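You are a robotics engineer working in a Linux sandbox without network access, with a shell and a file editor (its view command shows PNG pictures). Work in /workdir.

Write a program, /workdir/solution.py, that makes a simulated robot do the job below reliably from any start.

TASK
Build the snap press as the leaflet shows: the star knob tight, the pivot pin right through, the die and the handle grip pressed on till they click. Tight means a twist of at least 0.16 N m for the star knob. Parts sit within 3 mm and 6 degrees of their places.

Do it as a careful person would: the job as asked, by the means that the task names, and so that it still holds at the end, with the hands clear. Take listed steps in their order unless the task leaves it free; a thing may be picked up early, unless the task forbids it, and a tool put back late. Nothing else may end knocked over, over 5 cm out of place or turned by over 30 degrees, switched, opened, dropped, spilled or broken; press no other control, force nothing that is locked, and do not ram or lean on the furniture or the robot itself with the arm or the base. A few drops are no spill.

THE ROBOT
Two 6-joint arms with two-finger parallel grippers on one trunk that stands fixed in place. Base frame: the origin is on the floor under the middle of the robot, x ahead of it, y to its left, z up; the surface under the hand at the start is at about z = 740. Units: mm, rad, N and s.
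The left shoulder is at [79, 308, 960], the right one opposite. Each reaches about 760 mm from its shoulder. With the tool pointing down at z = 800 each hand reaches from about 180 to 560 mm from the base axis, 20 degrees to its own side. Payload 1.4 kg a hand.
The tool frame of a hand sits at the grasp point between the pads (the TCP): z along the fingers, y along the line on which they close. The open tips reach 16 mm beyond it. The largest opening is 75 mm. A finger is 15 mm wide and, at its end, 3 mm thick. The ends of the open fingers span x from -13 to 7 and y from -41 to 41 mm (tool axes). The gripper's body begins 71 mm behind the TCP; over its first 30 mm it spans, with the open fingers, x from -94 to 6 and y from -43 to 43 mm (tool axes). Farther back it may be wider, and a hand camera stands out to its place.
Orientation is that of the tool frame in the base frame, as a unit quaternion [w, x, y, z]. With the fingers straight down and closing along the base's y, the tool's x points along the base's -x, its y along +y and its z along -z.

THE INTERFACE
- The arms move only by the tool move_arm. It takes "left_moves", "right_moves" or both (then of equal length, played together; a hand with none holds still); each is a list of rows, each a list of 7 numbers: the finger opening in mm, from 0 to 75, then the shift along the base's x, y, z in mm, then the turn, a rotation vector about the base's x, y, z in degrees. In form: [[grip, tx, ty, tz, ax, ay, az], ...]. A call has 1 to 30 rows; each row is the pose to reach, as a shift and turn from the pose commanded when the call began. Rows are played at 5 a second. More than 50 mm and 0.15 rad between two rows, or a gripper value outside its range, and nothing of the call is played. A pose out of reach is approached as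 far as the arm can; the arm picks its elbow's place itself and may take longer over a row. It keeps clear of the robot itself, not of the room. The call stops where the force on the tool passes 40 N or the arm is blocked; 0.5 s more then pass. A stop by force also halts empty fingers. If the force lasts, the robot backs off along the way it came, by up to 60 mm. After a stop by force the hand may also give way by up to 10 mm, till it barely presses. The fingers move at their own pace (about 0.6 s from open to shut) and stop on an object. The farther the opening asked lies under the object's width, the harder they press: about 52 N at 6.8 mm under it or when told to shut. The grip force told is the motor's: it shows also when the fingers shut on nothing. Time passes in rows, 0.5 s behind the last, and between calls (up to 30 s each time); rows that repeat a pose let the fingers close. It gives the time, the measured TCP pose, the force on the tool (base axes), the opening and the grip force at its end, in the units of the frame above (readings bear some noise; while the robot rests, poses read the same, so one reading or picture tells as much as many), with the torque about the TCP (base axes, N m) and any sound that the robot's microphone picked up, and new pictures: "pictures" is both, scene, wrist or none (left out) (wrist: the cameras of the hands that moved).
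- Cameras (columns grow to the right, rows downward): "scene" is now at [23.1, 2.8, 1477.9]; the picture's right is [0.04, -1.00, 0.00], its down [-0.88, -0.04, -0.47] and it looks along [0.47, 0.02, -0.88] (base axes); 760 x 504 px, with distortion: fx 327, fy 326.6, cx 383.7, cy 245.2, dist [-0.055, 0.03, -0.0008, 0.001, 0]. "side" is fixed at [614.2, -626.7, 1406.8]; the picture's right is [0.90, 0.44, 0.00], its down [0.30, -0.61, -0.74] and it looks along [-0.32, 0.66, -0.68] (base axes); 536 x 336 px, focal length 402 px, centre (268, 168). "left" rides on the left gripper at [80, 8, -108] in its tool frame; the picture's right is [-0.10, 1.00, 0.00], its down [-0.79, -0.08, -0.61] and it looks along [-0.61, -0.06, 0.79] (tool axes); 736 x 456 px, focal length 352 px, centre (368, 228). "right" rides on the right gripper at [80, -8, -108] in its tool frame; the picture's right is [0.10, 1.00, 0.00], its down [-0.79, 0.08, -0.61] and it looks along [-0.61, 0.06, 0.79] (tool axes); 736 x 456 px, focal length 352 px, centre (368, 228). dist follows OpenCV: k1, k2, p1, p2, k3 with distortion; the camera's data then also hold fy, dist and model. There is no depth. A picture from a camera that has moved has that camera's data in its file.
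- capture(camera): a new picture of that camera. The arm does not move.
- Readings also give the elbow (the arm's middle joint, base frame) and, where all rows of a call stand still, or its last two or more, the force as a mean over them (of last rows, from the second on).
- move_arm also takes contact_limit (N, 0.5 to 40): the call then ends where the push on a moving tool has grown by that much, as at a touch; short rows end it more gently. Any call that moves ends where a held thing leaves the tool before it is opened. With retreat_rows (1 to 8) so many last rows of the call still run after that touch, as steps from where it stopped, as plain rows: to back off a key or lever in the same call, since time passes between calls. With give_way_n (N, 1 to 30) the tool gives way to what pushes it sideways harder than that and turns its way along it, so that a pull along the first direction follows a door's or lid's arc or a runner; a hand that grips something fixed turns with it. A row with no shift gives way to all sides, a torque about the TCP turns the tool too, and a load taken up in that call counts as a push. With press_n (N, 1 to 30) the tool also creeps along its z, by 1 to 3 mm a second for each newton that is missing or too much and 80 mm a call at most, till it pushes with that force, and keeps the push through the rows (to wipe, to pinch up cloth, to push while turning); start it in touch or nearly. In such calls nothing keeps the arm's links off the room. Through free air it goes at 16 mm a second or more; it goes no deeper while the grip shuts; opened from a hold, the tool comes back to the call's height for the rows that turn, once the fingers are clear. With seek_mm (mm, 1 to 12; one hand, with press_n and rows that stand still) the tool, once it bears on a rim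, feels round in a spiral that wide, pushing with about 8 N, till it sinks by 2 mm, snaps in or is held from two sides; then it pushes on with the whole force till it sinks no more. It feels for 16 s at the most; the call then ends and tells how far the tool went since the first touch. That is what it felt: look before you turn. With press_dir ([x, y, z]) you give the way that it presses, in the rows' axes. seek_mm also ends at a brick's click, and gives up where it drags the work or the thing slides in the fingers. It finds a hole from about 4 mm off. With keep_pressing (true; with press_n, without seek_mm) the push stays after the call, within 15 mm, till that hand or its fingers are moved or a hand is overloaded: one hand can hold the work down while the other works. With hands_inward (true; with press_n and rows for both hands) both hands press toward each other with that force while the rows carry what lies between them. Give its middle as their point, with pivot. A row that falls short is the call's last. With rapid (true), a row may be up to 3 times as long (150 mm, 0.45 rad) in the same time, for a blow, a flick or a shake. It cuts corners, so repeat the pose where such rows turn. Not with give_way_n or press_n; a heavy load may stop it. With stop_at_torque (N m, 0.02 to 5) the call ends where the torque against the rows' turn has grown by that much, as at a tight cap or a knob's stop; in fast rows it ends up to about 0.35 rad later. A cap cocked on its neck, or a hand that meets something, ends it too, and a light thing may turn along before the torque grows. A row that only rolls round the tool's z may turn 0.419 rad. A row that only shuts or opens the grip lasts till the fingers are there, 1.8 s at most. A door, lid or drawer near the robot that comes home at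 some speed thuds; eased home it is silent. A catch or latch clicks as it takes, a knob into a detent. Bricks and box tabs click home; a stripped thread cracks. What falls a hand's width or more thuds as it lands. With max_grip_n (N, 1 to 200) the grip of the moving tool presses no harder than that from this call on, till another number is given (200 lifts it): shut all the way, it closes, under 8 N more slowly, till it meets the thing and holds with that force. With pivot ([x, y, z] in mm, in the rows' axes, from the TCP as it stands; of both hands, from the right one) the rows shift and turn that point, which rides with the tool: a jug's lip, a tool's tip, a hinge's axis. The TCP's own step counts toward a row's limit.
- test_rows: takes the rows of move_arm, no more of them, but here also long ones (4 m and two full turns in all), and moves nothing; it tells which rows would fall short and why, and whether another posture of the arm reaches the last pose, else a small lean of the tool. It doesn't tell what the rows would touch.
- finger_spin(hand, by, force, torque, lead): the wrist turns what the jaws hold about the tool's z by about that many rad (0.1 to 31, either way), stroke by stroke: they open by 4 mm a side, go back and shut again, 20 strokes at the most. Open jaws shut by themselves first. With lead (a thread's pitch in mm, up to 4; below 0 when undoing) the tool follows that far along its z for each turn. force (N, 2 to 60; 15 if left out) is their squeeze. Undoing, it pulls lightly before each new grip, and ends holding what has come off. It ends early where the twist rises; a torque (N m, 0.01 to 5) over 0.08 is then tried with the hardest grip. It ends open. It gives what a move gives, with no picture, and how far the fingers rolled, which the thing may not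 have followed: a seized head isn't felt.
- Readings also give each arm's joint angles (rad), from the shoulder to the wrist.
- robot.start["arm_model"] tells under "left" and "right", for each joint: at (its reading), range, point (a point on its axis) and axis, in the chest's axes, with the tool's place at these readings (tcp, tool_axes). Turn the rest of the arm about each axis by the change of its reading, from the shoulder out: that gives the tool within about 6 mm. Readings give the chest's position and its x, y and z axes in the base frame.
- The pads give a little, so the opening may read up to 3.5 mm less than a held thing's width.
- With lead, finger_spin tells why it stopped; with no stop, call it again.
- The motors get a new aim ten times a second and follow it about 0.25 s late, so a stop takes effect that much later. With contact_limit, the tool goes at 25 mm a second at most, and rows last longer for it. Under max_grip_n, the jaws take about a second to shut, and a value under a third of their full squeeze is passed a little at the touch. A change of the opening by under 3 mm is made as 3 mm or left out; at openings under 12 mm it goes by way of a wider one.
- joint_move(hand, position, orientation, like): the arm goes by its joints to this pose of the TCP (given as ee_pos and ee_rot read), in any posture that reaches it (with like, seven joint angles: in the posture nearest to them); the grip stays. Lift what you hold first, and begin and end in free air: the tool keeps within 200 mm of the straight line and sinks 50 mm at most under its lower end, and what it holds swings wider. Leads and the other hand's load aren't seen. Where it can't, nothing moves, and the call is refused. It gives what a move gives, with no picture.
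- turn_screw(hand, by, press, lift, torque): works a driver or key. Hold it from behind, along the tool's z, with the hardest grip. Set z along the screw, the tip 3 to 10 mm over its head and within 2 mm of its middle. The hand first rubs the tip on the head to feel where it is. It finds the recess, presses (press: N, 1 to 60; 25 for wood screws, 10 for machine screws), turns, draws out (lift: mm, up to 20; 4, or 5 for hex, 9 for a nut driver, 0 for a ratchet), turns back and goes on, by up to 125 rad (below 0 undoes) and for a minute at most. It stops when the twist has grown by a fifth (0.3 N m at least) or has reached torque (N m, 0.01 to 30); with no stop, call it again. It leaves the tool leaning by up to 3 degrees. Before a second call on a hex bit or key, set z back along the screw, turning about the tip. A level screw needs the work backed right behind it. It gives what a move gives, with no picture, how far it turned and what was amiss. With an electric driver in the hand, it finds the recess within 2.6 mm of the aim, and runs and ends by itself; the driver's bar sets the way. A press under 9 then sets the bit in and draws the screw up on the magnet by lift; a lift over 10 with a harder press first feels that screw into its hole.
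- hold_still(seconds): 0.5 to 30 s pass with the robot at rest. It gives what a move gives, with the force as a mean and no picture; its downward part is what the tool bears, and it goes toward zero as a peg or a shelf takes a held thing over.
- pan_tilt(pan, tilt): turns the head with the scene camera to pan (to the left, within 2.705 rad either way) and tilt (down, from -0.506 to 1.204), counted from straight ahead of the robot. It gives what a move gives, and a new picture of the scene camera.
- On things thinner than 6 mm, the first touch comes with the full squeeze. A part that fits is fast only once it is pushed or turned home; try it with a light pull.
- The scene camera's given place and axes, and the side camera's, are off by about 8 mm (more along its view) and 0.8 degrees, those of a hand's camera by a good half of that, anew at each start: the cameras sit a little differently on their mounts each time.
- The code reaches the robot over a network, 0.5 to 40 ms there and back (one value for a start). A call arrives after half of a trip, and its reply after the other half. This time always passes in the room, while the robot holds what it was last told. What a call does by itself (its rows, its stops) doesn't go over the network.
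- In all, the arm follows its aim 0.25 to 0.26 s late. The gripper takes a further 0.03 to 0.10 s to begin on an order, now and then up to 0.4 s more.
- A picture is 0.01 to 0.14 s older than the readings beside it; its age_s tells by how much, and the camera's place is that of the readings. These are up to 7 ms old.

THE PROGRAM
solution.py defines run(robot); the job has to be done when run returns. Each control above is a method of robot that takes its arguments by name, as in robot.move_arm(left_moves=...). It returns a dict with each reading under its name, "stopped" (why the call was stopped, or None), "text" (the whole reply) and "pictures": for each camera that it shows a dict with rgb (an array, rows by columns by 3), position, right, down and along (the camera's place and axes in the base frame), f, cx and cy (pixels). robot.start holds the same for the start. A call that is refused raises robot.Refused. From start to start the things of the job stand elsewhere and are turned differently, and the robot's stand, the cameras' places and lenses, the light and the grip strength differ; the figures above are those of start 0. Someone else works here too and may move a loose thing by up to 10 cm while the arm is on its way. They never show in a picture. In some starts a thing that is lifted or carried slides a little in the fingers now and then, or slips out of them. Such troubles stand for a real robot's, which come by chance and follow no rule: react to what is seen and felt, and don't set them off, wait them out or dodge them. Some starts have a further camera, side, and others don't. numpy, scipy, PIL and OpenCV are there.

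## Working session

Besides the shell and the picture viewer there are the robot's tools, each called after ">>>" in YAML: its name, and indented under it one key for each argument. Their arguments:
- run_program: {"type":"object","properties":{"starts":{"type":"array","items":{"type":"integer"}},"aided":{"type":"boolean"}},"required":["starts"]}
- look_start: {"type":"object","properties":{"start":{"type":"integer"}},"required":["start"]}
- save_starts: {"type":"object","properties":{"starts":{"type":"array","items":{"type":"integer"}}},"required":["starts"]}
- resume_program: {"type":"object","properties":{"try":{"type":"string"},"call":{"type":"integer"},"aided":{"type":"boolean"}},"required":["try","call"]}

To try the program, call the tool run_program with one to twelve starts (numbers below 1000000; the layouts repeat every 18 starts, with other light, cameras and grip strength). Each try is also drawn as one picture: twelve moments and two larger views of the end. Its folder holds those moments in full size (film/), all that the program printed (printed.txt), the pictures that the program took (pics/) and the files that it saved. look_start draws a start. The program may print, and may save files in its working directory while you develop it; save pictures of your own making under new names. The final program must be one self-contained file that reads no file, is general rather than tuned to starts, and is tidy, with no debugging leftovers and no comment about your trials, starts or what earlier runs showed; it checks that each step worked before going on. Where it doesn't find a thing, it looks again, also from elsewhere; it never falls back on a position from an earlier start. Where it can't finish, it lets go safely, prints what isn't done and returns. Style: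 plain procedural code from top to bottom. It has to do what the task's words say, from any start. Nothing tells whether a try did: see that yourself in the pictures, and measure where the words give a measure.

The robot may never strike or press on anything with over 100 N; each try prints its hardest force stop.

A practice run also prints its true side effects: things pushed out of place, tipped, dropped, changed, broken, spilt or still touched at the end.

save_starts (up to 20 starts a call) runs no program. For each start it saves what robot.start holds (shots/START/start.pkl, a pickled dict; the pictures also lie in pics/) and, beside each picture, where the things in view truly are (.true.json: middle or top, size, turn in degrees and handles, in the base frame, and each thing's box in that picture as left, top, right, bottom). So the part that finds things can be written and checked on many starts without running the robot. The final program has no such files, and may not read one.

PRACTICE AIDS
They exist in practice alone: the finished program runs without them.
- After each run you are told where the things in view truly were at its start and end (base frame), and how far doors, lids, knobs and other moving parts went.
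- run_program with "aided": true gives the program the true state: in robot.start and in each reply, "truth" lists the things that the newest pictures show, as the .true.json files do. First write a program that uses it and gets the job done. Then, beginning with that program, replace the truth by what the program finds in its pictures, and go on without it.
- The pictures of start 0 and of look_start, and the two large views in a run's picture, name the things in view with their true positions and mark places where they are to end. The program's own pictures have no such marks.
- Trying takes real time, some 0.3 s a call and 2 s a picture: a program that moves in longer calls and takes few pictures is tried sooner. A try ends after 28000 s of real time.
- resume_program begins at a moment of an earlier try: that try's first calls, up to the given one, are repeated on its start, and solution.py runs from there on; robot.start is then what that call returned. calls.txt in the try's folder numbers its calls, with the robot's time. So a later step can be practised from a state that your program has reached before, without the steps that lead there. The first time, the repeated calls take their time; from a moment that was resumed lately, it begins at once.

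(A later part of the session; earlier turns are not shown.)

```bash
cd /workdir && cat src/j_grasp.py src/k_hold.py
```

```text
# ------------------------------------------------------------------ choosing grasps

# Faces to hold a part by: a frame whose y is the line of closing, the width there, and the x and z ranges.
HOLDS = {
    'die': [(np.eye(4), 22, (0, 0), (14, 21))],
    'head': [(shift(0, 62, 0), 28, (-12, 12), (40, 80)), (rz(90), 30, (52, 72), (40, 82)), (rz(90), 38, (25, 95), (8, 24))],
    'knob': [(np.eye(4), 31, (0, 0), (12, 19))],
    'spring': [(np.eye(4), 28, (0, 0), (8, 14))],
    'ram': [(np.eye(4), 29, (0, 0), (83, 87)), (np.eye(4), 16.2, (0, 0), (62, 76))],
    'lever': [(rz(90), 11.4, (22, 54), (-2, 8)), (rx(90), 24, (0, 0), (-54, -24))] * 2
             + [(LENGTHWISE @ rz(a), 10.9, (0, 0), (82, 98)) for a in range(0, 180, 20)],
    'pin': [(np.eye(4), 15, (0, 0), (41, 48))],
    'grip': [(np.eye(4), 23, (0, 0), (4, 85)), (np.eye(4), 23, (0, 0), (85, 93))],
}
# For each part, in the order of fitting: what takes it, its place there, how far it goes in from the first touch,
# how far short of its place the fingers are to let go of it, how far short and aside it may then seem, and their push in N.
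SEATS = {
    'die': dict(on='press', T=shift(0, 40, 18.3), entry=11, short=3, within=6.5, aside=4, push=4),
    'head': dict(on='press', T=shift(0, -60, 85), entry=28, short=0, within=3.5, aside=4, push=4),
    'knob': dict(on='press', T=shift(0, -60, 115), entry=15, short=7.5, within=10.5, aside=4, push=3),
    'spring': dict(on='head', T=shift(0, 100, 30), entry=4, short=0, within=2, aside=3, push=1.5),
    'ram': dict(on='head', T=shift(0, 100, -30), entry=64, short=2, within=8, aside=5, push=6),
    'lever': dict(on='head', T=shift(0, 62, 73), entry=26, short=.5, within=3, aside=3.5, push=1),
    'pin': dict(on='head', T=shift(21.5, 62, 73) @ ry(-90), entry=36.5, short=12, within=16, aside=4, push=3),
    'grip': dict(on='lever', T=shift(0, 75.6, 0) @ LENGTHWISE, entry=44, short=0, within=25, aside=10, push=3),
}
HOLDERS = {'die': [shift(-130, 270, 5)], 'ram': [shift(30, 200, 0)], 'pin': [PARTS['pin']['cradle']]}
PAD = np.array([(x, 0, z) for x, z in zip(*grid(np.arange(-12, 4, 1.5), np.arange(-5, 12.6, 1.5))) if x > .7 * z - 13])
WIDER = 16


@functools.lru_cache(None)
def grasps_of(name):
    """Ways to hold a part: tool poses in its frame, their widths, and how sure a hold each gives."""
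    part, found, mirror = [(MODELS[name], np.eye(4))], [], np.array([[[1, 1, 1]], [[1, -1, 1]]])
    n = (500 if PARTS[name]['round'] else 6000) // len(HOLDS[name])
    for frame, width, across, along in HOLDS[name]:
        G = ry(rng.uniform(0, 360, n)) @ rz(rng.choice([0, 180], n))
        on_pad = np.c_[rng.uniform(-3, 1, n), np.zeros(n), rng.uniform(0, 10, n)]
        G[:, :3, 3] = np.c_[rng.uniform(*across, n), np.zeros(n), rng.uniform(*along, n)]
        G[:, :3, 3] -= (G[:, :3, :3] @ on_pad[..., None])[..., 0]
        G = frame @ G
        fingers_ = ((FINGER_BALLS[:, :3] + [0, width / 2, 0]) * mirror).reshape(-1, 3)
        free = np.min([distance_to(part, placed(G @ shift(0, 0, back), fingers_), np.tile(FINGER_BALLS[:, 3], 2)).min(1)
                       for back in (2, -12, -30)], 0) > -.8
        G = G[free & (distance_to(part, placed(G, HAND_BALLS[:, :3]), HAND_BALLS[:, 3]).min(1) > 8)]
        touch = np.all([distance_to(part, placed(G, pad)) < .3 for pad in (PAD + [0, width / 2, 0]) * mirror], 0)
        share = touch / np.maximum(touch.sum(1, keepdims=True), 1)
        centre = share @ PAD
        extent = np.sum(share * norm(PAD - centre[:, None]), 1)
        overhang = norm((placed(inv(G), np.array([LOADS[name][:3]]))[:, 0] - centre) * [1, 0, 1])
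        sure = ramp(extent, 1.5, 4.5) * ramp(centre[:, 2], 12.5, 8) / (1 + overhang * LOADS[name][3] / (extent + .1) / 3)
        found.append((G[sure > .25], np.full(np.sum(sure > .25), float(width)), sure[sure > .25]))
    return [np.concatenate(column) for column in zip(*found)]


def turns_of(name):
    return rz(np.arange(0, 360, 15)) if PARTS[name]['round'] else np.eye(4)[None]


def seat_of(name):
    return state['things'][SEATS[name]['on']] @ SEATS[name]['T']


def seat_for(name, T):
    """A part's seat; for a round part, turned about its axis as the part at pose T is."""
    seat = seat_of(name)
    M = inv(seat) @ T
    return seat @ spin(2, math.atan2(M[1, 0] - M[0, 1], M[0, 0] + M[1, 1]) * PARTS[name]['round'])


def miss_of(name):
    """How a part stands off its seat."""
    return gap(seat_for(name, state['things'][name]), state['things'][name])


def way_in(name):
    """Poses that a part passes on its way into its seat."""
    return [seat_of(name) @ shift(0, 0, height) for height in (SEATS[name]['short'], SEATS[name]['entry'] + 30)]


def way_up(T):
    return [T, shift(0, 0, 45) @ T]


def way_out(name):
    """Poses that a part passes when it is taken: straight up, or out along its seat's axis if it sits there."""
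    T, miss = state['things'][name], miss_of(name)
    if norm(miss[:2]) < 7 and abs(miss[2]) < SEATS[name]['entry'] + 5 and norm(miss[3:]) < .3:
        return [T, T @ shift(0, 0, SEATS[name]['entry'] + 25 - miss[2])]
    return [T, shift(0, 0, 50) @ T]


def ease(arm, name, way, G, widths):
    """How easily each grasp lets an arm take a part along a way and let go of it at that way's first pose.

    Gives a figure from 0 to 1 for each grasp, and the tool's pose at the best turn of a round part.
    """
    T = turns_of(name)[:, None] @ G
    tools = np.array([P @ T for P in way] + [way[0] @ T @ shift(0, 0, -back) for back in (0, 15, 45)])
    opened = np.r_[np.zeros(len(way)), [WIDER] * 3][:, None]
    q, room = joints_for(arm, tools)
    room = room.min(0) * (np.ptp(q, axis=0).max(-1) < 1.8)
    lowest = placed(tools[0], HAND_BALLS[-1:, :3])[..., 0, 2] - HAND_BALLS[-1, 3]
    score = (room > .04) * (.25 + .75 * ramp(room, .04, .35)) * (lowest > TABLE_Z) * (tools[0, ..., 2, 2] < .2)
    world, (turns, grasps) = surroundings(name), np.nonzero(score)
    for first in range(0, len(turns), 300):
        i, j = turns[first:first + 300], grasps[first:first + 300]
        gaps = clearance(arm, q[:, i, j].reshape(-1, 6), world, widths[j] + opened, alone=True).reshape(len(tools), -1).min(0)
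        score[i, j] *= ramp(gaps, 0, 2) * (.5 + .5 * ramp(gaps, 2, 4))
    return score.max(0), tools[0, score.argmax(0), np.arange(len(G))]


def spare_places(name, count):
    """Random poses in which a part can be put down on a free part of the board."""
    rests = [rest for rest in PARTS[name]['rests'] if name not in HOLDERS or rest[2, 2] < .1]
    T = rz(rng.uniform(0, 360, 40 * count)) @ np.array(rests)[rng.integers(0, len(rests), 40 * count)]
    T = T @ pose(None, -MODELS[name]['middle'])
    T[:, :2, 3] += rng.uniform((-175, -300), (60, 300), (len(T), 2))
    T[:, 2, 3] -= placed(T, MODELS[name]['V'])[..., 2].min(1)
    skin = placed(T, MODELS[name]['skin'])
    others = [(MODELS[other], P) for other, P in state['things'].items() if other != name]
    free = (distance_to(others, skin).min(1) > 25) & (off_board(skin * 1.08).max(1) == 0)
    return list(T[free][:count]) + HOLDERS.get(name, [])


def plan_carry(name):
    """The next carry that brings a part nearer its seat: the arm, the grasp, the tool's pose at the part, and
    where to put it down for another grasp (None where it goes straight to its seat)."""
    G, widths, sure = grasps_of(name)
    arms = list(state['arms'].values())

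    def options(way, among=np.ones((2, len(G)), bool)):
        score, tools = np.zeros(among.shape), np.zeros(among.shape + (4, 4))
        for k, arm in enumerate(arms):
            if among[k].any():
                score[k, among[k]], tools[k, among[k]] = ease(arm, name, way, G[among[k]], widths[among[k]])
        return score, tools
    (start, tools), goal = options(way_out(name)), options(way_in(name))[0]
    routes = [(start * goal * sure, None)]
    if routes[0][0].max() < .12:
        wanted = np.zeros(start.shape, bool)
        for score in (start, goal):
            wanted.flat[np.argsort(-score * sure * rng.uniform(.5, 1, score.shape), None)[:len(G) // 4]] = True
        places = spare_places(name, 25 if PARTS[name]['round'] else 120)
        there = np.array([options(way_up(T), wanted & (start + goal > 0))[0] for T in places])
        onward = (there * goal * sure).max((1, 2))
        if not (there * start).max((1, 2)) @ onward:
            there = np.array([options(way_up(T))[0] for T in places])
            onward = np.array([np.max(np.minimum((mine * there * sure).max((1, 2)), onward)) for mine in there]) / 10
        routes += [(np.minimum(start * mine * sure, further) / 3 + .01 * start * mine * sure * further, T)
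                   for mine, further, T in zip(there, onward, places)]
    score, place = max(routes, key=lambda route: route[0].max())
    k, j = np.unravel_index(score.argmax(), score.shape)
    note('plan', name, arms[k]['hand'], 'direct' if place is None else place[:3, 3], 'score', score[k, j], 'start', start[k, j], 'goal', goal[k, j], 'sure', sure[j], 'w', widths[j], 'lean', angle_between(-UP, tools[k, j, :3, 2]), 'best', start.max(1), goal.max(1))  #DBG
    if not score[k, j]:
        raise Setback('no way to hold the ' + name)
    return arms[k], G[j], widths[j], tools[k, j], place


# ------------------------------------------------------------------ picking up and putting down

SQUEEZE = {'spring': 15}


def hold_doubt(held, mm=1.5, degrees=2.5):
    """A covariance for a held part's pose: it can slide and turn between the pads, but hardly across them."""
    carry = adjoint(inv(held['grasp']))
    return carry @ spread((mm, .3, mm), (.7, degrees / (3 if held['name'] == 'spring' else 1), .7)) @ carry.T


def find_slid(arm, pictures):
    """Fits the held part wherever it may have slid or turned between the pads."""
    held, guesses = arm['held'], []
    model, offsets = MODELS[held['name']], square(5, 1)[:, [0, 2, 1]] @ arm['T'][:3, :3].T
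    for x, z, a in zip(*grid([-10, 0, 10], [-10, 0, 10, 20], np.arange(-30, 31, 6))):
        T = arm['T'] @ shift(x, 0, z) @ ry(a) @ held['grasp']
        score = match(model, T, pictures, offsets)
        guesses.append((score.max() * (1 - abs(a) / 200), pose(None, offsets[score.argmax()]) @ T))
    guesses.sort(key=lambda guess: -guess[0])
    return max([fit(model, T, hold_doubt(held, 10, 10), pictures, prior=arm['T'] @ held['grasp']) for _, T in guesses[:12]], key=merit)


def check_hold(arm):
    """Looks at the held part and notes if it has slid in the fingers. Gives the view."""
    held, view = arm['held'], take_view(arm)
    name, expected = held['name'], arm['T'] @ held['grasp']
    pictures = [world_shot(view, name, slack=RIGID)]
    found = max([fit(MODELS[name], T, hold_doubt(held), pictures, prior=expected) for T in (expected, state['things'][name])], key=merit)
    if found['score'] < .85 * held['score']:
        slid = find_slid(arm, pictures)
        note('slid?', found['score'], slid['score'], six(gap(arm['T'], slid['T'] @ inv(held['grasp']))))  #DBG
        if merit(slid) > 1.25 * merit(found):
            found, held['seen'] = slid, inv(arm['T']) @ slid['T']
            held['T'] = held['grasp'] = held['seen']
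    before, held['seen'] = held['seen'], inv(arm['T']) @ found['T']
    moved = gap(inv(before), inv(held['seen']))
    if norm(moved[:3]) > 3.5 and found['score'] > .4:
        held['T'] = held['grasp'] = held['seen']
    held['score'] = max(found['score'], .5)
    place_arm(arm)
    note('hold', name, keep('hold', [view]), 'w', arm['width'], 'score', found['score'], found['count'], six(gap(arm['T'], found['T'] @ inv(held['grasp']))), 'F', arm['force'])  #DBG
    return view


def pick(arm, name, G, width, T):
    """Takes a part with the tool at pose T, after a last look at it, and lifts it."""
    park(partner_of(arm))
    set_opening(arm, width + WIDER, max_grip_n=SQUEEZE.get(name, 200))
    move_to(arm, joints_for(arm, T @ shift(0, 0, -45))[0])
    view, P = learn_from(take_view(arm)), state['things'][name]
    mm = .7 if name == 'spring' else 2
    found = fit(MODELS[name], P, upright_doubt(name, P, (mm, mm, .5), (1, 1, 3)), [world_shot(view, name)])
    note('last look', name, keep('look', [view]), found['score'], found['count'], middle_of(name, found['T']) - middle_of(name, P))  #DBG
    try:
        if found['score'] < .27:
            raise Setback('the %s is not where it was' % name)
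        state['things'][name], T = found['T'], found['T'] @ inv(P) @ T
        for back, within in ((22, 2), (5, 2), (0, 1)):
            approach(arm, T @ shift(0, 0, -back), within)
        set_opening(arm, 0)
        note('at grasp', six(gap(T, arm['T'])), arm['force'], arm['width'])  #DBG
        if not width - 5 < arm['width'] < width + 5:
            raise Setback('the fingers missed the ' + name)
    except Setback:
        set_opening(arm, width + WIDER)
        glide(arm, T @ shift(0, 0, -55))
        lose(name)
        raise
    grasp = inv(G @ step(gap(T, arm['T']) * [1, 0, 1, 0, 1, 0]))
    arm.update(held=dict(name=name, T=grasp, grasp=grasp, seen=grasp, width=width, score=.55),
               load=np.r_[apply(grasp, LOADS[name][:3]), LOADS[name][3]])
    place_arm(arm)
    glide(arm, way_out(name)[1] @ inv(grasp))
    check_hold(arm)


def let_go(arm):
    """Opens the fingers and draws them back."""
    arm['load'] = NO_LOAD
    glide(arm, arm['T'])
    width, arm['held'] = arm['held']['width'], None
    set_opening(arm, width + WIDER)
    glide(arm, arm['T'] @ shift(0, 0, -45))


def best_turn(arm, way):
    """The pose at the start of a way, turned so that the arm reaches it best with the part as it is held."""
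    held = arm['held']
    score, tools = ease(arm, held['name'], way, inv(held['T'])[None], np.array([held['width']]))
    return tools[0] @ held['T'], score[0]


def put_down(arm, place):
    """Sets the held part down, for another grasp."""
    name = arm['held']['name']
    place, score = (None, 0) if place is None else best_turn(arm, way_up(place))
    if not score:
        place, score = max((best_turn(arm, way_up(T)) for T in spare_places(name, 150)), key=lambda option: option[1])
    if not score:
        raise Setback('there is no place to put the %s down' % name)
    note('put down', name, place[:3, 3], score)  #DBG
    move_to(arm, joints_for(arm, shift(0, 0, 45) @ place @ inv(arm['held']['T']))[0])
    check_hold(arm)
    T, ground = place @ inv(arm['held']['seen']), pose(None, place[:3, 3])
    for height in (45, 28):
        approach(arm, shift(0, 0, height) @ T, 1.5)
    feed(arm, ground, inv(ground) @ T, 14, 14, -12, 1.5, LATERAL)
    note('down', six(gap(place, state['things'][name])), arm['force'])  #DBG
    let_go(arm)
    state['things'][name] = place
    found = fit_resting(name, place, [world_shot(take_view(arm), name)])
    note('lies', found['worth'], six(gap(place, found['T'])))  #DBG
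    state['things'][name] = found['T']
    if found['worth'] < .3:
        lose(name)
```

```bash
cd /workdir && cat src/l_insert.py src/m_knob.py
```

```text
# ------------------------------------------------------------------ putting parts into their seats

LATERAL = [0, 1, 3, 4, 5]
SPRINGINESS = .4      # the push in N for each mm that the tool is ordered beyond what it touches
SPIRAL = np.array([[r * math.cos(a), r * math.sin(a)] for r, a in zip(np.sqrt(np.arange(20)), np.sqrt(np.arange(20)) * 4)])
RECEIVERS = {'press': [], 'head': [('head', (.5, .5, 1.5))], 'lever': [('head', (.5, .5, 1.5)), ('lever', (2, 1, 2.5))]}
FINGERTIPS = np.array(grid([-5.5, 5], [-2.3, 2.3], [14.5])).T


def viewpoints(arm, point, near, far, n=5000):
    """Joint angles and camera poses, at random, from which a hand's camera shows a point."""
    turned = facing(bearing(arm, point) + rng.uniform(-90, 90, n), rng.uniform(-10, 90, n), rng.uniform(-40, 40, n))
    T = viewing_poses(arm, point, turned @ rz(rng.uniform(-90, 90, n)), rng.uniform(near, far, n), rng.uniform(-.7, .7, n))
    q, room = joints_for(arm, T)
    q, T = q[room > .12], T[room > .12]
    free = clearance(arm, q, surroundings(), 12) > 16
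    return q[free], T[free] @ arm['mount']


def watch(arm, name, T, eye=None, others=()):
    """Brings a hand's camera to where it shows a part at pose T and what takes it, from another side than an eye.

    It keeps out of the way of the other arm at the joint angles listed in others.
    """
    other, point = partner_of(arm), T[:3, 3] if others else middle_of(name, T)
    q, cameras = viewpoints(arm, point, 140, 340)
    for beside in others:
        free = clearance(arm, q, [], 12, beside=beside) > 12
        q, cameras = q[free], cameras[free]

    def across(eyes):
        sight = apply(inv(T), eyes) - apply(inv(T), point)
        both, sideways = [np.einsum('...i,...j', v, v) for v in (unit(sight), unit(np.cross(sight, UP)))]
        return (.7 * sideways * PARTS[name]['round'] + .3 * (np.eye(3) - both)) / norm(sight)[..., None, None] ** 2
    blur = np.linalg.inv(across(cameras[:, :3, 3]) + (5e-6 * np.eye(3) if eye is None else across(eye)) + 1e-8 * np.eye(3))
    sharp = 1 / (blur[:, 0, 0] + blur[:, 1, 1] + .2 * blur[:, 2, 2])
    world, view = [(MODELS[thing], P) for thing, P in state['things'].items() if thing != name], take_view(arm)
    world.append((fingers(round(other['width'])), T @ inv(other['held']['T']) if other['held'] else other['T']))

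    def shown(k, thing, P):
        own = fingers(12), cameras[k] @ inv(arm['mount'])
        picture = shot(view, cameras[k], RIGID, [item for item in world if item[1] is not P] + [own])
        return len(outline(view, MODELS[thing], picture['look'] @ P, picture['others'])['X'])

    def worth(k):
        anchor = shown(k, SEATS[name]['on'].replace('press', 'base'), state['things'][SEATS[name]['on']])
        return shown(k, name, T) * norm(cameras[k, :3, 3] - point) * sharp[k] ** .5 * ramp(anchor, -20, 120)
    set_opening(arm, 12)
    for k in sorted(np.argsort(-sharp)[:60], key=worth)[:-7:-1]:
        try:
            move_to(arm, q[k])
            note('watch', cameras[k, :3, 3] - point, 'own', eye is not None and eye - point, len(q))  #DBG
            return
        except Setback:
            continue
    raise Setback('the %s camera finds no place to watch from' % arm['hand'])


def anchored(picture, model, T):
    """A picture whose camera's pose has been corrected on a thing that stands at pose T."""
    carry = adjoint(inv(picture['look'] @ T))
    found = fit(model, T, carry @ picture['slack'] @ carry.T + spread(1, .3), [dict(picture, slack=RIGID)], WIDE[1:])
    note('   anchor', picture['view']['hand'], found['score'], found['count'], six(gap(T, found['T'])))  #DBG
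    if found['score'] < .3 or found['count'] < 40:
        return picture
    look = picture['look'] @ found['T'] @ inv(T)
    carry = adjoint(look @ T)
    return dict(picture, look=look, slack=carry @ (found['doubt'] * 2 + spread(.15, .05)) @ carry.T)


def measure(name, views, arm=None):
    """Fits a part near its seat in pictures that are first tied to the press, and then to what takes the part.

    If an arm holds the part, the first view is that arm's.
    """
    things = state['things']
    pictures = [world_shot(view, 'press', slack=camera_doubt(view) * 2 + spread(1, .2)) for view in views]
    pictures = [anchored(picture, MODELS['base'], things['press']) for picture in pictures]

    def showing(thing):
        return [dict(world_shot(p['view'], thing, camera=inv(p['look'])), slack=p['slack']) for p in pictures]
    for thing, degrees in RECEIVERS[SEATS[name]['on']]:
        things[thing] = fit(MODELS[thing], things[thing], spread(.5, degrees), showing(thing), WIDE[1:], seat_of(thing))['T']
        pictures = [anchored(picture, MODELS[thing], things[thing]) for picture in showing(thing)]
    T = things[name]
    if arm:
        prior, carry = inv(arm['mount'] @ pictures[0]['look']) @ arm['held']['grasp'], adjoint(inv(pictures[0]['look'] @ T))
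        doubt, starts = hold_doubt(arm['held']) + carry @ pictures[0]['slack'] @ carry.T, [(T, NEAR), (prior, NEAR)]
    else:
        prior, doubt = T, upright_doubt(name, T, *((1, 1) if name == 'spring' else (2.5, 2.5)))
        starts = [(T, NEAR), (T, WIDE[1:]), (seat_for(name, T), NEAR)]
    found = max([fit(MODELS[name], start, doubt, showing(name), rounds, prior) for start, rounds in starts], key=merit)
    note('measure', name, keep('measure', views, T, found['T']), found['score'], [len(e['support']) for e in found['each']], np.array([e['support'].mean() for e in found['each'] if len(e['support'])]), 'by', six(gap(T, found['T'])), 'seat', six(gap(seat_of(name), found['T'] @ inv(seat_for(name, found['T'])) @ seat_of(name))), 'sd', np.sqrt(np.diag(found['doubt'])[:3]))  #DBG
    return found


def eye_of(arm):
    return apply(arm['T'], arm['mount'][:3, 3])


def locate_held(arm, way=None):
    """Finds with both cameras where the held part is. Tells whether that is where it was thought to be.

    Given the arm's joint angles along its way, the other hand looks from two sides and keeps off that way.
    """
    name, other = arm['held']['name'], partner_of(arm)
    views, before = [check_hold(arm), take_view(other)], state['things'][name]
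    if way:
        watch(other, name, before, eye_of(other), way)
        views.append(take_view(other))
    found = measure(name, views, arm)
    if found['score'] < .25:
        return False
    arm['held']['T'] = inv(arm['T']) @ found['T']
    place_arm(arm)
    change = gap(before, found['T'])
    return norm(change[:3]) < 1.5 and norm(change[3:]) < 2 * DEG


def line_up(arm, name, height):
    """Holds a part in line with its seat, at some height over it."""
    for _ in range(4):
        approach(arm, seat_for(name, state['things'][name]) @ shift(0, 0, height) @ inv(arm['held']['T']), 1.2)
        if locate_held(arm):
            return


def feed(arm, seat, grasp, touch, inside, goal, most, steer=(), counter=lambda force: None):
    """Feeds a part down its seat's axis, with the tool at pose grasp in the part's frame.

    Above the height touch it learns how far the tool trails its order; any more lag than that is a push.
    Above the height inside the part is kept in line, and felt round in a spiral if it stalls; below, only the axes
    to steer are. The feed ends at the height goal, at a click or at the most force. Gives the height then.
    """
    def miss():
        return gap(seat, arm['T'] @ inv(grasp))
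    order, clicked, spiral = gap(seat, commanded(arm) @ inv(grasp)), state['clicked'], list(np.diff(SPIRAL, axis=0))
    start = miss()[2]
    trails = start - order[2] + 4
    for _ in range(90):
        height = miss()[2]
        if touch < height < start - 2.5:
            trails = min(height - order[2], (trails + height - order[2]) / 2 + 1)
        push = (height - order[2] - trails - 2) * SPRINGINESS
        note('   feed', six(miss()), 'trails', trails, 'f', push, 'F', arm['force'] @ seat[:3, :3], 'w', arm['width'], len(spiral))  #DBG
        if state['clicked'] > clicked or height < goal or (push > most if height < inside else not spiral):
            break
        if height > inside and push > min(most, 2):
            order[:2] += spiral.pop(0)
        else:
            axes = list(steer if height < inside else LATERAL) if push < 0 else []
            order[axes] -= .6 * miss()[axes]
            order[2] -= 2.5 if height > inside or most < 3 and height < 6 else 5
        aim = order.copy()
        aim[2] = max(order[2], height - trails - 4)
        force = (aim[2] - order[2]) * SPRINGINESS
        if bear(arm, [seat @ step(aim) @ grasp], -force * seat[:3, 2], apply(seat, UP * height), other_aim=counter(force))['stopped']:
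            break
    for _ in range(2):
        order[2] = max(order[2], miss()[2] - trails + 1.5)
        bear(arm, [seat @ step(order) @ grasp], np.zeros(3), seat[:3, 3], other_aim=counter(0))
    note('   eased', six(miss()), arm['force'] @ seat[:3, :3])  #DBG
    return miss()[2]


def is_in(name, slack=0.):
    """Whether a part sits as deep and as straight as it has to when the fingers let go of it."""
    miss = miss_of(name)
    aside = norm(miss[:2]) < SEATS[name]['aside'] + slack and (name != 'lever' or abs(miss[1]) < 1.3 + slack * .4)
    return aside and miss[2] < SEATS[name]['within'] + slack and norm(miss[3:]) < (6 + 3 * slack) * DEG


def insert(arm):
    """Carries the held part to its seat and feeds it in; draws it out again if it does not get there."""
    name, held = arm['held']['name'], arm['held']
    entry, short, push = (SEATS[name][key] for key in ('entry', 'short', 'push'))
    inside, goal = entry - (2.7 if name == 'spring' else 4.5), short if name in ('ram', 'lever', 'pin') else -5
    seat = best_turn(arm, way_in(name))[0] @ shift(0, 0, -short)
    tools = [seat @ shift(0, 0, height) @ inv(held['T']) for height in (short, entry + 5, entry + 30)]
    move_to(arm, joints_for(arm, tools[2])[0])
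    check_hold(arm)
    way = list(joints_for(arm, np.array([T @ shift(0, 0, -back) for T in tools for back in (0, 45)]))[0])
    watch(partner_of(arm), name, tools[1] @ held['T'], apply(tools[1], arm['mount'][:3, 3]), way)
    try:
        line_up(arm, name, entry + 22)
        for _ in range(4):
            height = entry + 10 if miss_of(name)[2] > inside - 12 else miss_of(name)[2] + 14
            line_up(arm, name, height)
            locate_held(arm, way)
            feed(arm, seat_for(name, state['things'][name]), inv(held['T']), entry + 1 if height > entry else height - 9,
                 inside, goal, push, (1, 3) * (name == 'lever'))
            locate_held(arm)
            if is_in(name):
                if name == 'grip' and not state['clicked']:
                    press_grip(arm)
                return
        raise Setback('the %s does not go in' % name)
    except Setback:
        if arm['held']:
            glide(arm, tools[2])
        raise


def fingertip_grasp(face, *without, arms=None):
    """An arm, and its tool's pose in the frame of a face, for pushing along the face's -z with closed fingertips."""
    n, options = 3000, []
    tips = rz(rng.uniform(0, 360, n)) @ ry(rng.uniform(0, 50, n)) @ rz(rng.uniform(0, 360, n)) @ DOWN @ shift(0, 0, -14)
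    corners = placed(tips, FINGERTIPS)
    tips[:, :3, 3] -= corners[np.arange(n), corners[..., 2].argmin(1)] * [.7, .7, 1]
    for arm in arms or state['arms'].values():
        q, room = joints_for(arm, np.array([face @ shift(0, 0, z) @ tips for z in (0, 35)]))
        k = np.nonzero(room.min(0) > .1)[0][:600]
        if len(k):
            gaps = clearance(arm, q[:, k].reshape(-1, 6), surroundings(*without), 0, alone=not arms).reshape(2, -1).min(0)
            score = (gaps > 3) * ramp(gaps, -5, 10) * ramp(room.min(0)[k], -.1, .4) * tips[k, 2, 2] ** 2
            options.append((score.max(), arm, tips[k[score.argmax()]]))
    score, arm, tip = max(options, key=lambda option: option[0], default=(0, None, None))
    if not score:
        raise Setback('no hand reaches there to push')
    note('fingertip', arm['hand'], score, angle_between(-UP, tip[:3, 2]))  #DBG
    return arm, tip


def bring_fingertips(arm, face, tip, gap_):
    """Takes the closed fingertips to just before a face."""
    set_opening(arm, 0, max_grip_n=200)
    move_to(arm, joints_for(arm, face @ shift(0, 0, 25) @ tip)[0])
    learn_from(take_view(arm))
    approach(arm, face @ shift(0, 0, gap_) @ tip, 1.2)


def push_home(name, most):
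    """Pushes a part along its axis with closed fingertips on its end, with up to a force."""
    face, out = seat_of(name) @ shift(0, 0, MODELS[name]['V'][:, 2].max()), max(miss_of(name)[2], 0)
    arm, tip = fingertip_grasp(face, name)
    park(partner_of(arm))
    bring_fingertips(arm, face @ shift(0, 0, out), tip, 9)
    height = feed(arm, face, tip, out + 2, out + 2, -25 if most > 5 else -2.5, most)
    state['things'][name] = seat_for(name, state['things'][name]) @ shift(0, 0, np.clip(height, 0, out))
    glide(arm, face @ shift(0, 0, out + 25) @ tip)


def press_grip(arm):
    """Pushes the held grip on till it clicks, while the other hand holds the press against it."""
    back = state['things']['head'] @ shift(0, 48, 73) @ rx(90)
    other, tip = fingertip_grasp(back, 'head', 'lever', arms=[partner_of(arm)])
    bring_fingertips(other, back, tip, 3)
    resting, grasp, height = commanded(other), inv(arm['held']['T']), miss_of('grip')[2]

    def counter(force):
        return pushing(other, back @ shift(0, 0, -3 * (force > 0)) @ inv(back) @ resting, -force * back[:3, 2], back[:3, 3])
    seat = state['things']['grip'] @ shift(0, 0, -height)
    approach(arm, seat @ shift(0, 0, height + 15) @ grasp, 2)
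    feed(arm, seat, grasp, height + 4, 50, -30, 29, counter=counter)
    glide(other, back @ shift(0, 0, 25) @ tip)
    straight = seat_of('lever') @ inv(state['things']['lever'])
    settle(arm, straight @ seat_for('grip', state['things']['grip']) @ shift(0, 0, miss_of('grip')[2]) @ grasp, 1.5)
    state['things']['lever'] = seat_of('lever')


# ------------------------------------------------------------------ screwing the knob down

PITCH, THREAD = 1.25, 7.5
TWIST = .38


def plan_strokes():
    """The arm, the grasp and the azimuths with which the knob on its stud is turned best."""
    seat, world, options = seat_of('knob'), surroundings('knob'), []
    for arm in state['arms'].values():
        azimuths = bearing(arm, seat[:3, 3]) + np.arange(150, -151, -5)
        for lean in range(10, 56, 5):
            G = shift(0, 0, 16) @ facing(0, lean) @ shift(3, 0, -3)
            q, room = joints_for(arm, np.array([seat @ shift(0, 0, z) @ rz(azimuths) @ G for z in (0, THREAD)]))
            room = np.minimum(room.min(0), clearance(arm, q[0], world, 48, alone=True) / 15)
            for count in range(9, 26, 2):
                least = np.lib.stride_tricks.sliding_window_view(room, count).min(1)
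                score = min(least.max(), .2) * count ** .5 * (1 - lean / 150)
                options.append((score, arm, G, azimuths[least.argmax():][:count]))
    return max(options, key=lambda option: option[0])[1:]


def tighten():
    """Runs the knob down with a light grip, which slips at the stop, and then tightens it with a firm one."""
    seat, (arm, G, azimuths) = seat_of('knob'), plan_strokes()
    note('strokes', arm['hand'], azimuths[[0, -1]], angle_between(-UP, G[:3, 2]))  #DBG
    height, free, firm, twist = min(miss_of('knob')[2], THREAD), [], False, 0

    def at(azimuth):
        return seat @ shift(0, 0, max(height, 0)) @ rz(azimuth) @ G
    park(partner_of(arm))
    set_opening(arm, 46)
    move_to(arm, joints_for(arm, at(azimuths[0]) @ shift(0, 0, -45))[0])
    learn_from(take_view(arm))
    glide(arm, at(azimuths[0]))
    while twist < TWIST and height > -THREAD:
        set_opening(arm, 0, max_grip_n=200 if firm else 10)
        if arm['width'] < 25:
            break
        azimuth = azimuths[0] if firm else azimuths[-1]
        if not firm:
            bear(arm, [at(a) for a in azimuths], -2 * UP * (len(free) < 4), seat[:3, 3])
        while azimuth > azimuths[-1] and twist < TWIST:
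            azimuth -= 1.5 if twist > .1 else 2.5
            follow(arm, [at(azimuth)] * 2)
            twist = arm['moment'][2] - np.median(free or .08)
            note('  firm', azimuth, twist, six(gap(at(azimuth) @ inv(G), arm['T'] @ inv(G))))  #DBG
        note('  stroke', height, arm['moment'][2], arm['width'], six(gap(at(azimuth) @ inv(G), arm['T'] @ inv(G))))  #DBG
        if len(free) < 8 and height > 3:
            free.append(arm['moment'][2])
        height -= PITCH * (azimuths[0] - azimuth) / 360
        firm = arm['moment'][2] > np.median(free or .08) + .1 or height < -1.5
        glide(arm, arm['T'])
        set_opening(arm, 46)
        if twist < TWIST:
            follow(arm, [at(a) for a in azimuths[::-1]])
    set_opening(arm, 46, max_grip_n=200)
    glide(arm, arm['T'] @ shift(0, 0, -45))
    state['things']['knob'] = seat @ shift(0, 0, max(height, 0))
    if twist < TWIST:
        raise Setback('the knob does not get tight')
```

```bash
cd /workdir && cat src/x_job.py src/y_debug.py src/z_run.py dev.py s.sh n.sh ed.py
```

```text
# ------------------------------------------------------------------ the job

def take_stock():
    """Finds the press, calibrates the arms on it, and finds the parts."""
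    things, fixtures = state['things'], state['fixtures']
    fixtures['unseen'] = block(200, 2000, -2000, 2000, 0, 140), np.eye(4)
    for arm in state['arms'].values():
        park(arm)
    scene = find_press()
    fixtures['unseen'] = block(-300, 2000, -2000, 2000, 0, 125), np.eye(4)
    for side, (beyond, height) in zip((1, 1, -1, -1), [(520, 30), (700, 320)] * 2):
        fixtures[side * beyond] = block(-300, 2000, *sorted((side * beyond, side * 2000)), 0, height), np.eye(4)
    leaflet = find_leaflet([scene])
    if leaflet is None:
        fixtures['leaflet'] = block(190, 2000, -2000, 2000, 0, 280), np.eye(4)
    else:
        things['leaflet'] = leaflet
    views = [scene] + survey()
    del fixtures['unseen']
    doubtful = []
    for name in PARTS:
        found = search(name, views)
        note('found', name, found and found['worth'], found and middle_of(name, found['T']))  #DBG
        if found:
            things[name] = found['T']
        if not found or found['worth'] < .45:
            doubtful.append(name)
    note(keep('survey', views))  #DBG
    for name in doubtful:
        if name in things:
            lose(name)
        find_again(name)


def holder():
    return next((arm for arm in state['arms'].values() if arm['held']), None)


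def fetch(name):
    """Gets a part into a hand in such a way that it can go into its seat; it may be put down on the way."""
    for _ in range(6):
        arm, place = holder(), None
        if not arm:
            if name not in state['things']:
                find_again(name)
            arm, G, width, T, place = plan_carry(name)
            pick(arm, name, G, width, T)
        if place is None and best_turn(arm, way_in(name))[1]:
            return arm
        put_down(arm, place)
    raise Setback('the %s could not be taken the right way round' % name)


def inspect(name, afresh=True):
    """Measures a part in its seat with both cameras; unless afresh, first from where they are."""
    left, right = state['arms'].values()
    for move in (afresh, True, True):
        if move:
            watch(left, name, state['things'][name], eye_of(left))
            watch(right, name, state['things'][name], eye_of(left))
        found = measure(name, [take_view(left), take_view(right)])
        if found['score'] > .25 and found['count'] > 25:
            state['things'][name] = found['T']
            return
    lose(name)
    raise Setback('the %s is not in its seat' % name)


def finish(name):
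    """Presses or screws home a part that has been put into its seat, and checks it."""
    if name == 'knob':
        tighten()
        inspect(name)
    if name == 'pin' and miss_of(name)[2] > 1.5 or name == 'die' and not state['clicked']:
        push_home(name, 29 if name == 'die' else 2.9)
        inspect(name)
    if miss_of(name)[2] > 2.8 and not (name in ('die', 'grip') and state['clicked']):
        raise Setback('the %s is not home' % name)


def seems_in(name):
    return not holder() and name in state['things'] and is_in(name, 1)


def fit_part(name):
    """Puts a part into its place, from wherever it is."""
    if seems_in(name):
        inspect(name)
    if not seems_in(name):
        arm = fetch(name)
        state['clicked'] = False
        insert(arm)
        let_go(arm)
        inspect(name, afresh=False)
        if not seems_in(name):
            raise Setback('the %s has not stayed in its seat' % name)
    finish(name)
    note('DONE', name, keep('done'), six(miss_of(name)), state['clicked'])  #DBG


import pickle, time, os  #DBG
np.set_printoptions(precision=2, suppress=True, linewidth=200)  #DBG
_log = []  #DBG
def note(*a):  #DBG
    a = [round(float(x), 2) if isinstance(x, (float, np.floating)) else x for x in a]  #DBG
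    _log.append(' '.join(map(str, ['[%d %.0f]' % (state.get('calls', 0), time.process_time())] + a)))  #DBG
    with open('notes.txt', 'a') as f: f.write(_log[-1] + '\n')  #DBG
def trace(arm, rows, reply):  #DBG
    state['calls'] = state.get('calls', 0) + 1  #DBG
    h = arm['hand']  #DBG
    with open('trace.pkl', 'ab') as f: pickle.dump((state['calls'], h, arm['aim'], arm['read'], reply[h + '_contact_force'], reply[h + '_moment'], arm['width'], reply[h + '_grasp_force'], reply['t']), f)  #DBG
    known = ('t:', 'chest', 'head pan', 'stops so far') + tuple(a + b for a in SIDE for b in ('_ee_', '_contact', '_mean', '_moment', '_grip', '_grasp', '_joint', '_elbow', ' joints allow'))  #DBG
    more = [l for l in reply['text'].split('\n') if l and not l.startswith(known)]  #DBG
    if more: note('TEXT', more, {k: v for k, v in reply.items() if 'sound' in k})  #DBG
    if reply['stopped'] or 'out of reach' in reply['text']:  #DBG
        note('STOP', arm['hand'], reply['stopped'], [l for l in reply['text'].split('\n') if 'reach' in l], arm['force'], arm['read'])  #DBG
def slim(view):  #DBG
    v = {k: x for k, x in view.items() if isinstance(k, str) and k not in PAINTS + ['edges', 'image', 'rgb', 'contrast']}  #DBG
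    v['png'] = cv2.imencode('.png', view['rgb'])[1]  #DBG
    return v  #DBG
def plain_state():  #DBG
    s = {k: x for k, x in state.items() if k not in ('robot', 'views')}  #DBG
    s['arms'] = {h: {**a, 'sightings': [{k: v[k] for k in ('hand', 'read', 'way', 'load', 'sighting')} for v in a['sightings']]} for h, a in s['arms'].items()}  #DBG
    return s  #DBG
_count = [0]  #DBG
def keep(tag, *things):  #DBG
    _count[0] += 1  #DBG
    things = [[slim(v) for v in t] if isinstance(t, list) and t and isinstance(t[0], dict) and 'rgb' in t[0] else t for t in things]  #DBG
    pickle.dump((plain_state(), *things), open('k%03d_%s.pkl' % (_count[0], tag), 'wb'))  #DBG
    return 'k%03d@%d' % (_count[0], state.get('all', 0))  #DBG
def six(d): return np.r_[d[:3], np.degrees(d[3:])].round(1)  #DBG
class Counting:  #DBG
    def __init__(self, robot): self.robot, self.start = robot, robot.start  #DBG
    def __getattr__(self, name):  #DBG
        if name == 'Refused': return self.robot.Refused  #DBG
        state['all'] = state.get('all', 0) + 1  #DBG
        return getattr(self.robot, name)  #DBG
def restore(robot, run, k):  #DBG
    import glob  #DBG
    state.update(pickle.load(open(glob.glob('/workdir/runs/%s*/k%03d_*.pkl' % (run, k))[0], 'rb'))[0]); state.setdefault('clicked', False); state['robot'] = Counting(robot); _count[0] = k  #DBG
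    fix_state()  #DBG
    note('restored', state['all'], [a['read'] - read_joints(robot.start, h) for h, a in state['arms'].items() if h + '_ee_pos' in robot.start])  #DBG
def fix_state():  #DBG
    for a in state['arms'].values():  #DBG
        if a['held']: a['held'].setdefault('seen', a['held']['grasp'])  #DBG
    state.setdefault('last_seen', {})  #DBG
    for a in state['arms'].values():  #DBG
        for v in [a] + a['sightings']:  #DBG
            if np.ndim(v['load']) == 0: v['load'] = np.array([0, 0, 0, v['load']])  #DBG


def attempt(action, *arguments):
    """Does a step and tells whether it worked."""
    try:
        action(*arguments)
        return True
    except (Setback, state['robot'].Refused) as setback:
        print('Setback:', setback)
        note('SETBACK', setback, keep('setback'))  #DBG
        return False


def empty_hands():
    for _ in range(3):
        if holder():
            attempt(put_down, holder(), None)


def build_press(to_do):
    """Fits the parts in their order, and strikes each off the list when it is in."""
    depends_on = {'ram': 'spring', 'pin': 'lever'}
    setbacks = dict.fromkeys(to_do, 0)
    while to_do and max(setbacks.values()) < 7:
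        name = to_do[0]
        if attempt(fit_part, name):
            to_do.pop(0)
            continue
        setbacks[name] += 1
        if holder() and (setbacks[name] > 1 or name in depends_on):
            empty_hands()
            if name in depends_on:
                to_do.insert(0, depends_on[name])


def run(robot):
    robot = Counting(robot)  #DBG
    set_up(robot)
    to_do = list(SEATS) + ['pin']      # the pin is checked once more after the grip has been pressed on
    if attempt(take_stock):
        build_press(to_do)
    empty_hands()
    for arm in state['arms'].values():
        attempt(park, arm)
    print('Not done: ' + ', '.join(dict.fromkeys(to_do)) if to_do else 'The press is built.')
import glob
for f in sorted(glob.glob('/workdir/src/[a-y]_*.py')): exec(compile(open(f).read(),f,'exec'))
from mont import mont,lab
def note(*a): print(*[round(float(x),2) if isinstance(x,(float,np.floating)) else x for x in a])
def fat(v):
    v=dict(v); v['rgb']=cv2.imdecode(v.pop('png'),1); v['image']=v['rgb'].astype(np.float32); v.setdefault('partner',(75,shift(0,0,3000))); v.setdefault('arms',[v['other']] if 'other' in v else []); return v
def load(path):
    s,views=pickle.load(open(path,'rb'))[:2]; state.clear(); state.update(s); refresh(); return [fat(v) for v in views]
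def draw(view,items,k=2,box=None,occ=(),pad=20,spacing=3,flip=None):
    """items: (model, T in camera frame)"""
    im=cv2.resize(view['rgb'][:,:,::-1],None,fx=k,fy=k,interpolation=cv2.INTER_CUBIC); allp=[]
    for i,(m,T) in enumerate(items):
        o=outline(view,m,T,[x for j,x in enumerate(items) if j!=i]+list(occ),spacing)
        for p,inn in zip(o['uv'],o['faint']):
            cv2.circle(im,tuple(np.round(((p+.5)*k-.5)*8).astype(int)),6,(0,255,255) if inn else (255,0,255),-1,cv2.LINE_AA,3)
        if i==0 or box=='all': allp.append(o['uv'])
    if box in('auto','all'):
        P=np.vstack(allp)
        if len(P)==0: return im[:50,:50]
        a=np.maximum(P.min(0)-pad,0)*k; b=(P.max(0)+pad)*k; im=im[int(a[1]):int(b[1]),int(a[0]):int(b[0])]
    elif box: im=im[int(box[1]*k):int(box[3]*k),int(box[0]*k):int(box[2]*k)]
    if flip if flip is not None else 'hand' in view: im=im[::-1,::-1]
    return np.ascontiguousarray(im)
def sized(im,w,h):
    k=min(h/im.shape[0],w/im.shape[1]); return cv2.resize(im,None,fx=k,fy=k,interpolation=cv2.INTER_AREA if k<1 else cv2.INTER_CUBIC)

import json
LONG={'head':'press head','spring':'return spring','ram':'press ram','lever':'press lever','pin':'pivot pin','die':'lower die','knob':'star knob','grip':'handle grip'}
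def truth(start):
    T={}
    for f in glob.glob(f'/workdir/shots/{start%18}/pics/*.true.json'):
        for t in json.load(open(f))['things']: T[t['name']]=t
    o=np.array(T['snap press work board']['centre'])+[50,0,0]; o[2]=749
    return {k:(np.array(T[n]['centre'])-o,T[n]['tilt'],T[n]['yaw']) for k,n in LONG.items()}

def refresh():
    state['fixtures']={'table':(block(-2000,2000,-2000,2000,-60,TABLE_Z),np.eye(4))}
def load_state(r):
    state.clear(); state.update(pickle.load(open(f'/workdir/states/{r}.pkl','rb'))); refresh()
def load_k(run,k):
    f=glob.glob(f'/workdir/runs/{run}*/k{int(k):03d}_*.pkl')[0]; data=pickle.load(open(f,'rb')); state.clear(); state.update(data[0]); fix_state(); state.setdefault('clicked',False)
    return [[fat(v) for v in d] if isinstance(d,list) and d and isinstance(d[0],dict) and 'png' in d[0] else d for d in data[1:]]
#!/bin/bash
# s.sh RUN: short story of each try
for d in runs/${1}*; do echo "== $d"; grep -e SETBACK -e DONE -e 'put down' -e again -e STOP -e 'slid?' -e CRASH -e TEXT $d/notes.txt | sed 's/  */ /g; s/\[ /[/g; s/ \]/]/g' | cut -c1-130; done
#!/bin/bash
# n.sh RUN[_startN] [extra grep -v patterns]: the notes of a run, without the survey's
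d=$(ls -d runs/${1}* | head -1); shift
grep -v -e '\] sight' -e '  try' -e cradle -e misfit -e '\] mount' -e '\] press' -e '\] leaflet' "$@" $d/notes.txt | sed 's/  */ /g; s/\[ /[/g; s/ \]/]/g' | cut -c1-200
def sub(p,a,b,n=1):
    p='/workdir/src/'+p; s=open(p).read(); assert a in s,(p,a); open(p,'w').write(s.replace(a,b,n))
def between(p,a,b,new):
    p='/workdir/src/'+p; s=open(p).read(); i=s.index(a); j=s.index(b,i+1) if b else len(s); open(p,'w').write(s[:i]+new+s[j:])
```

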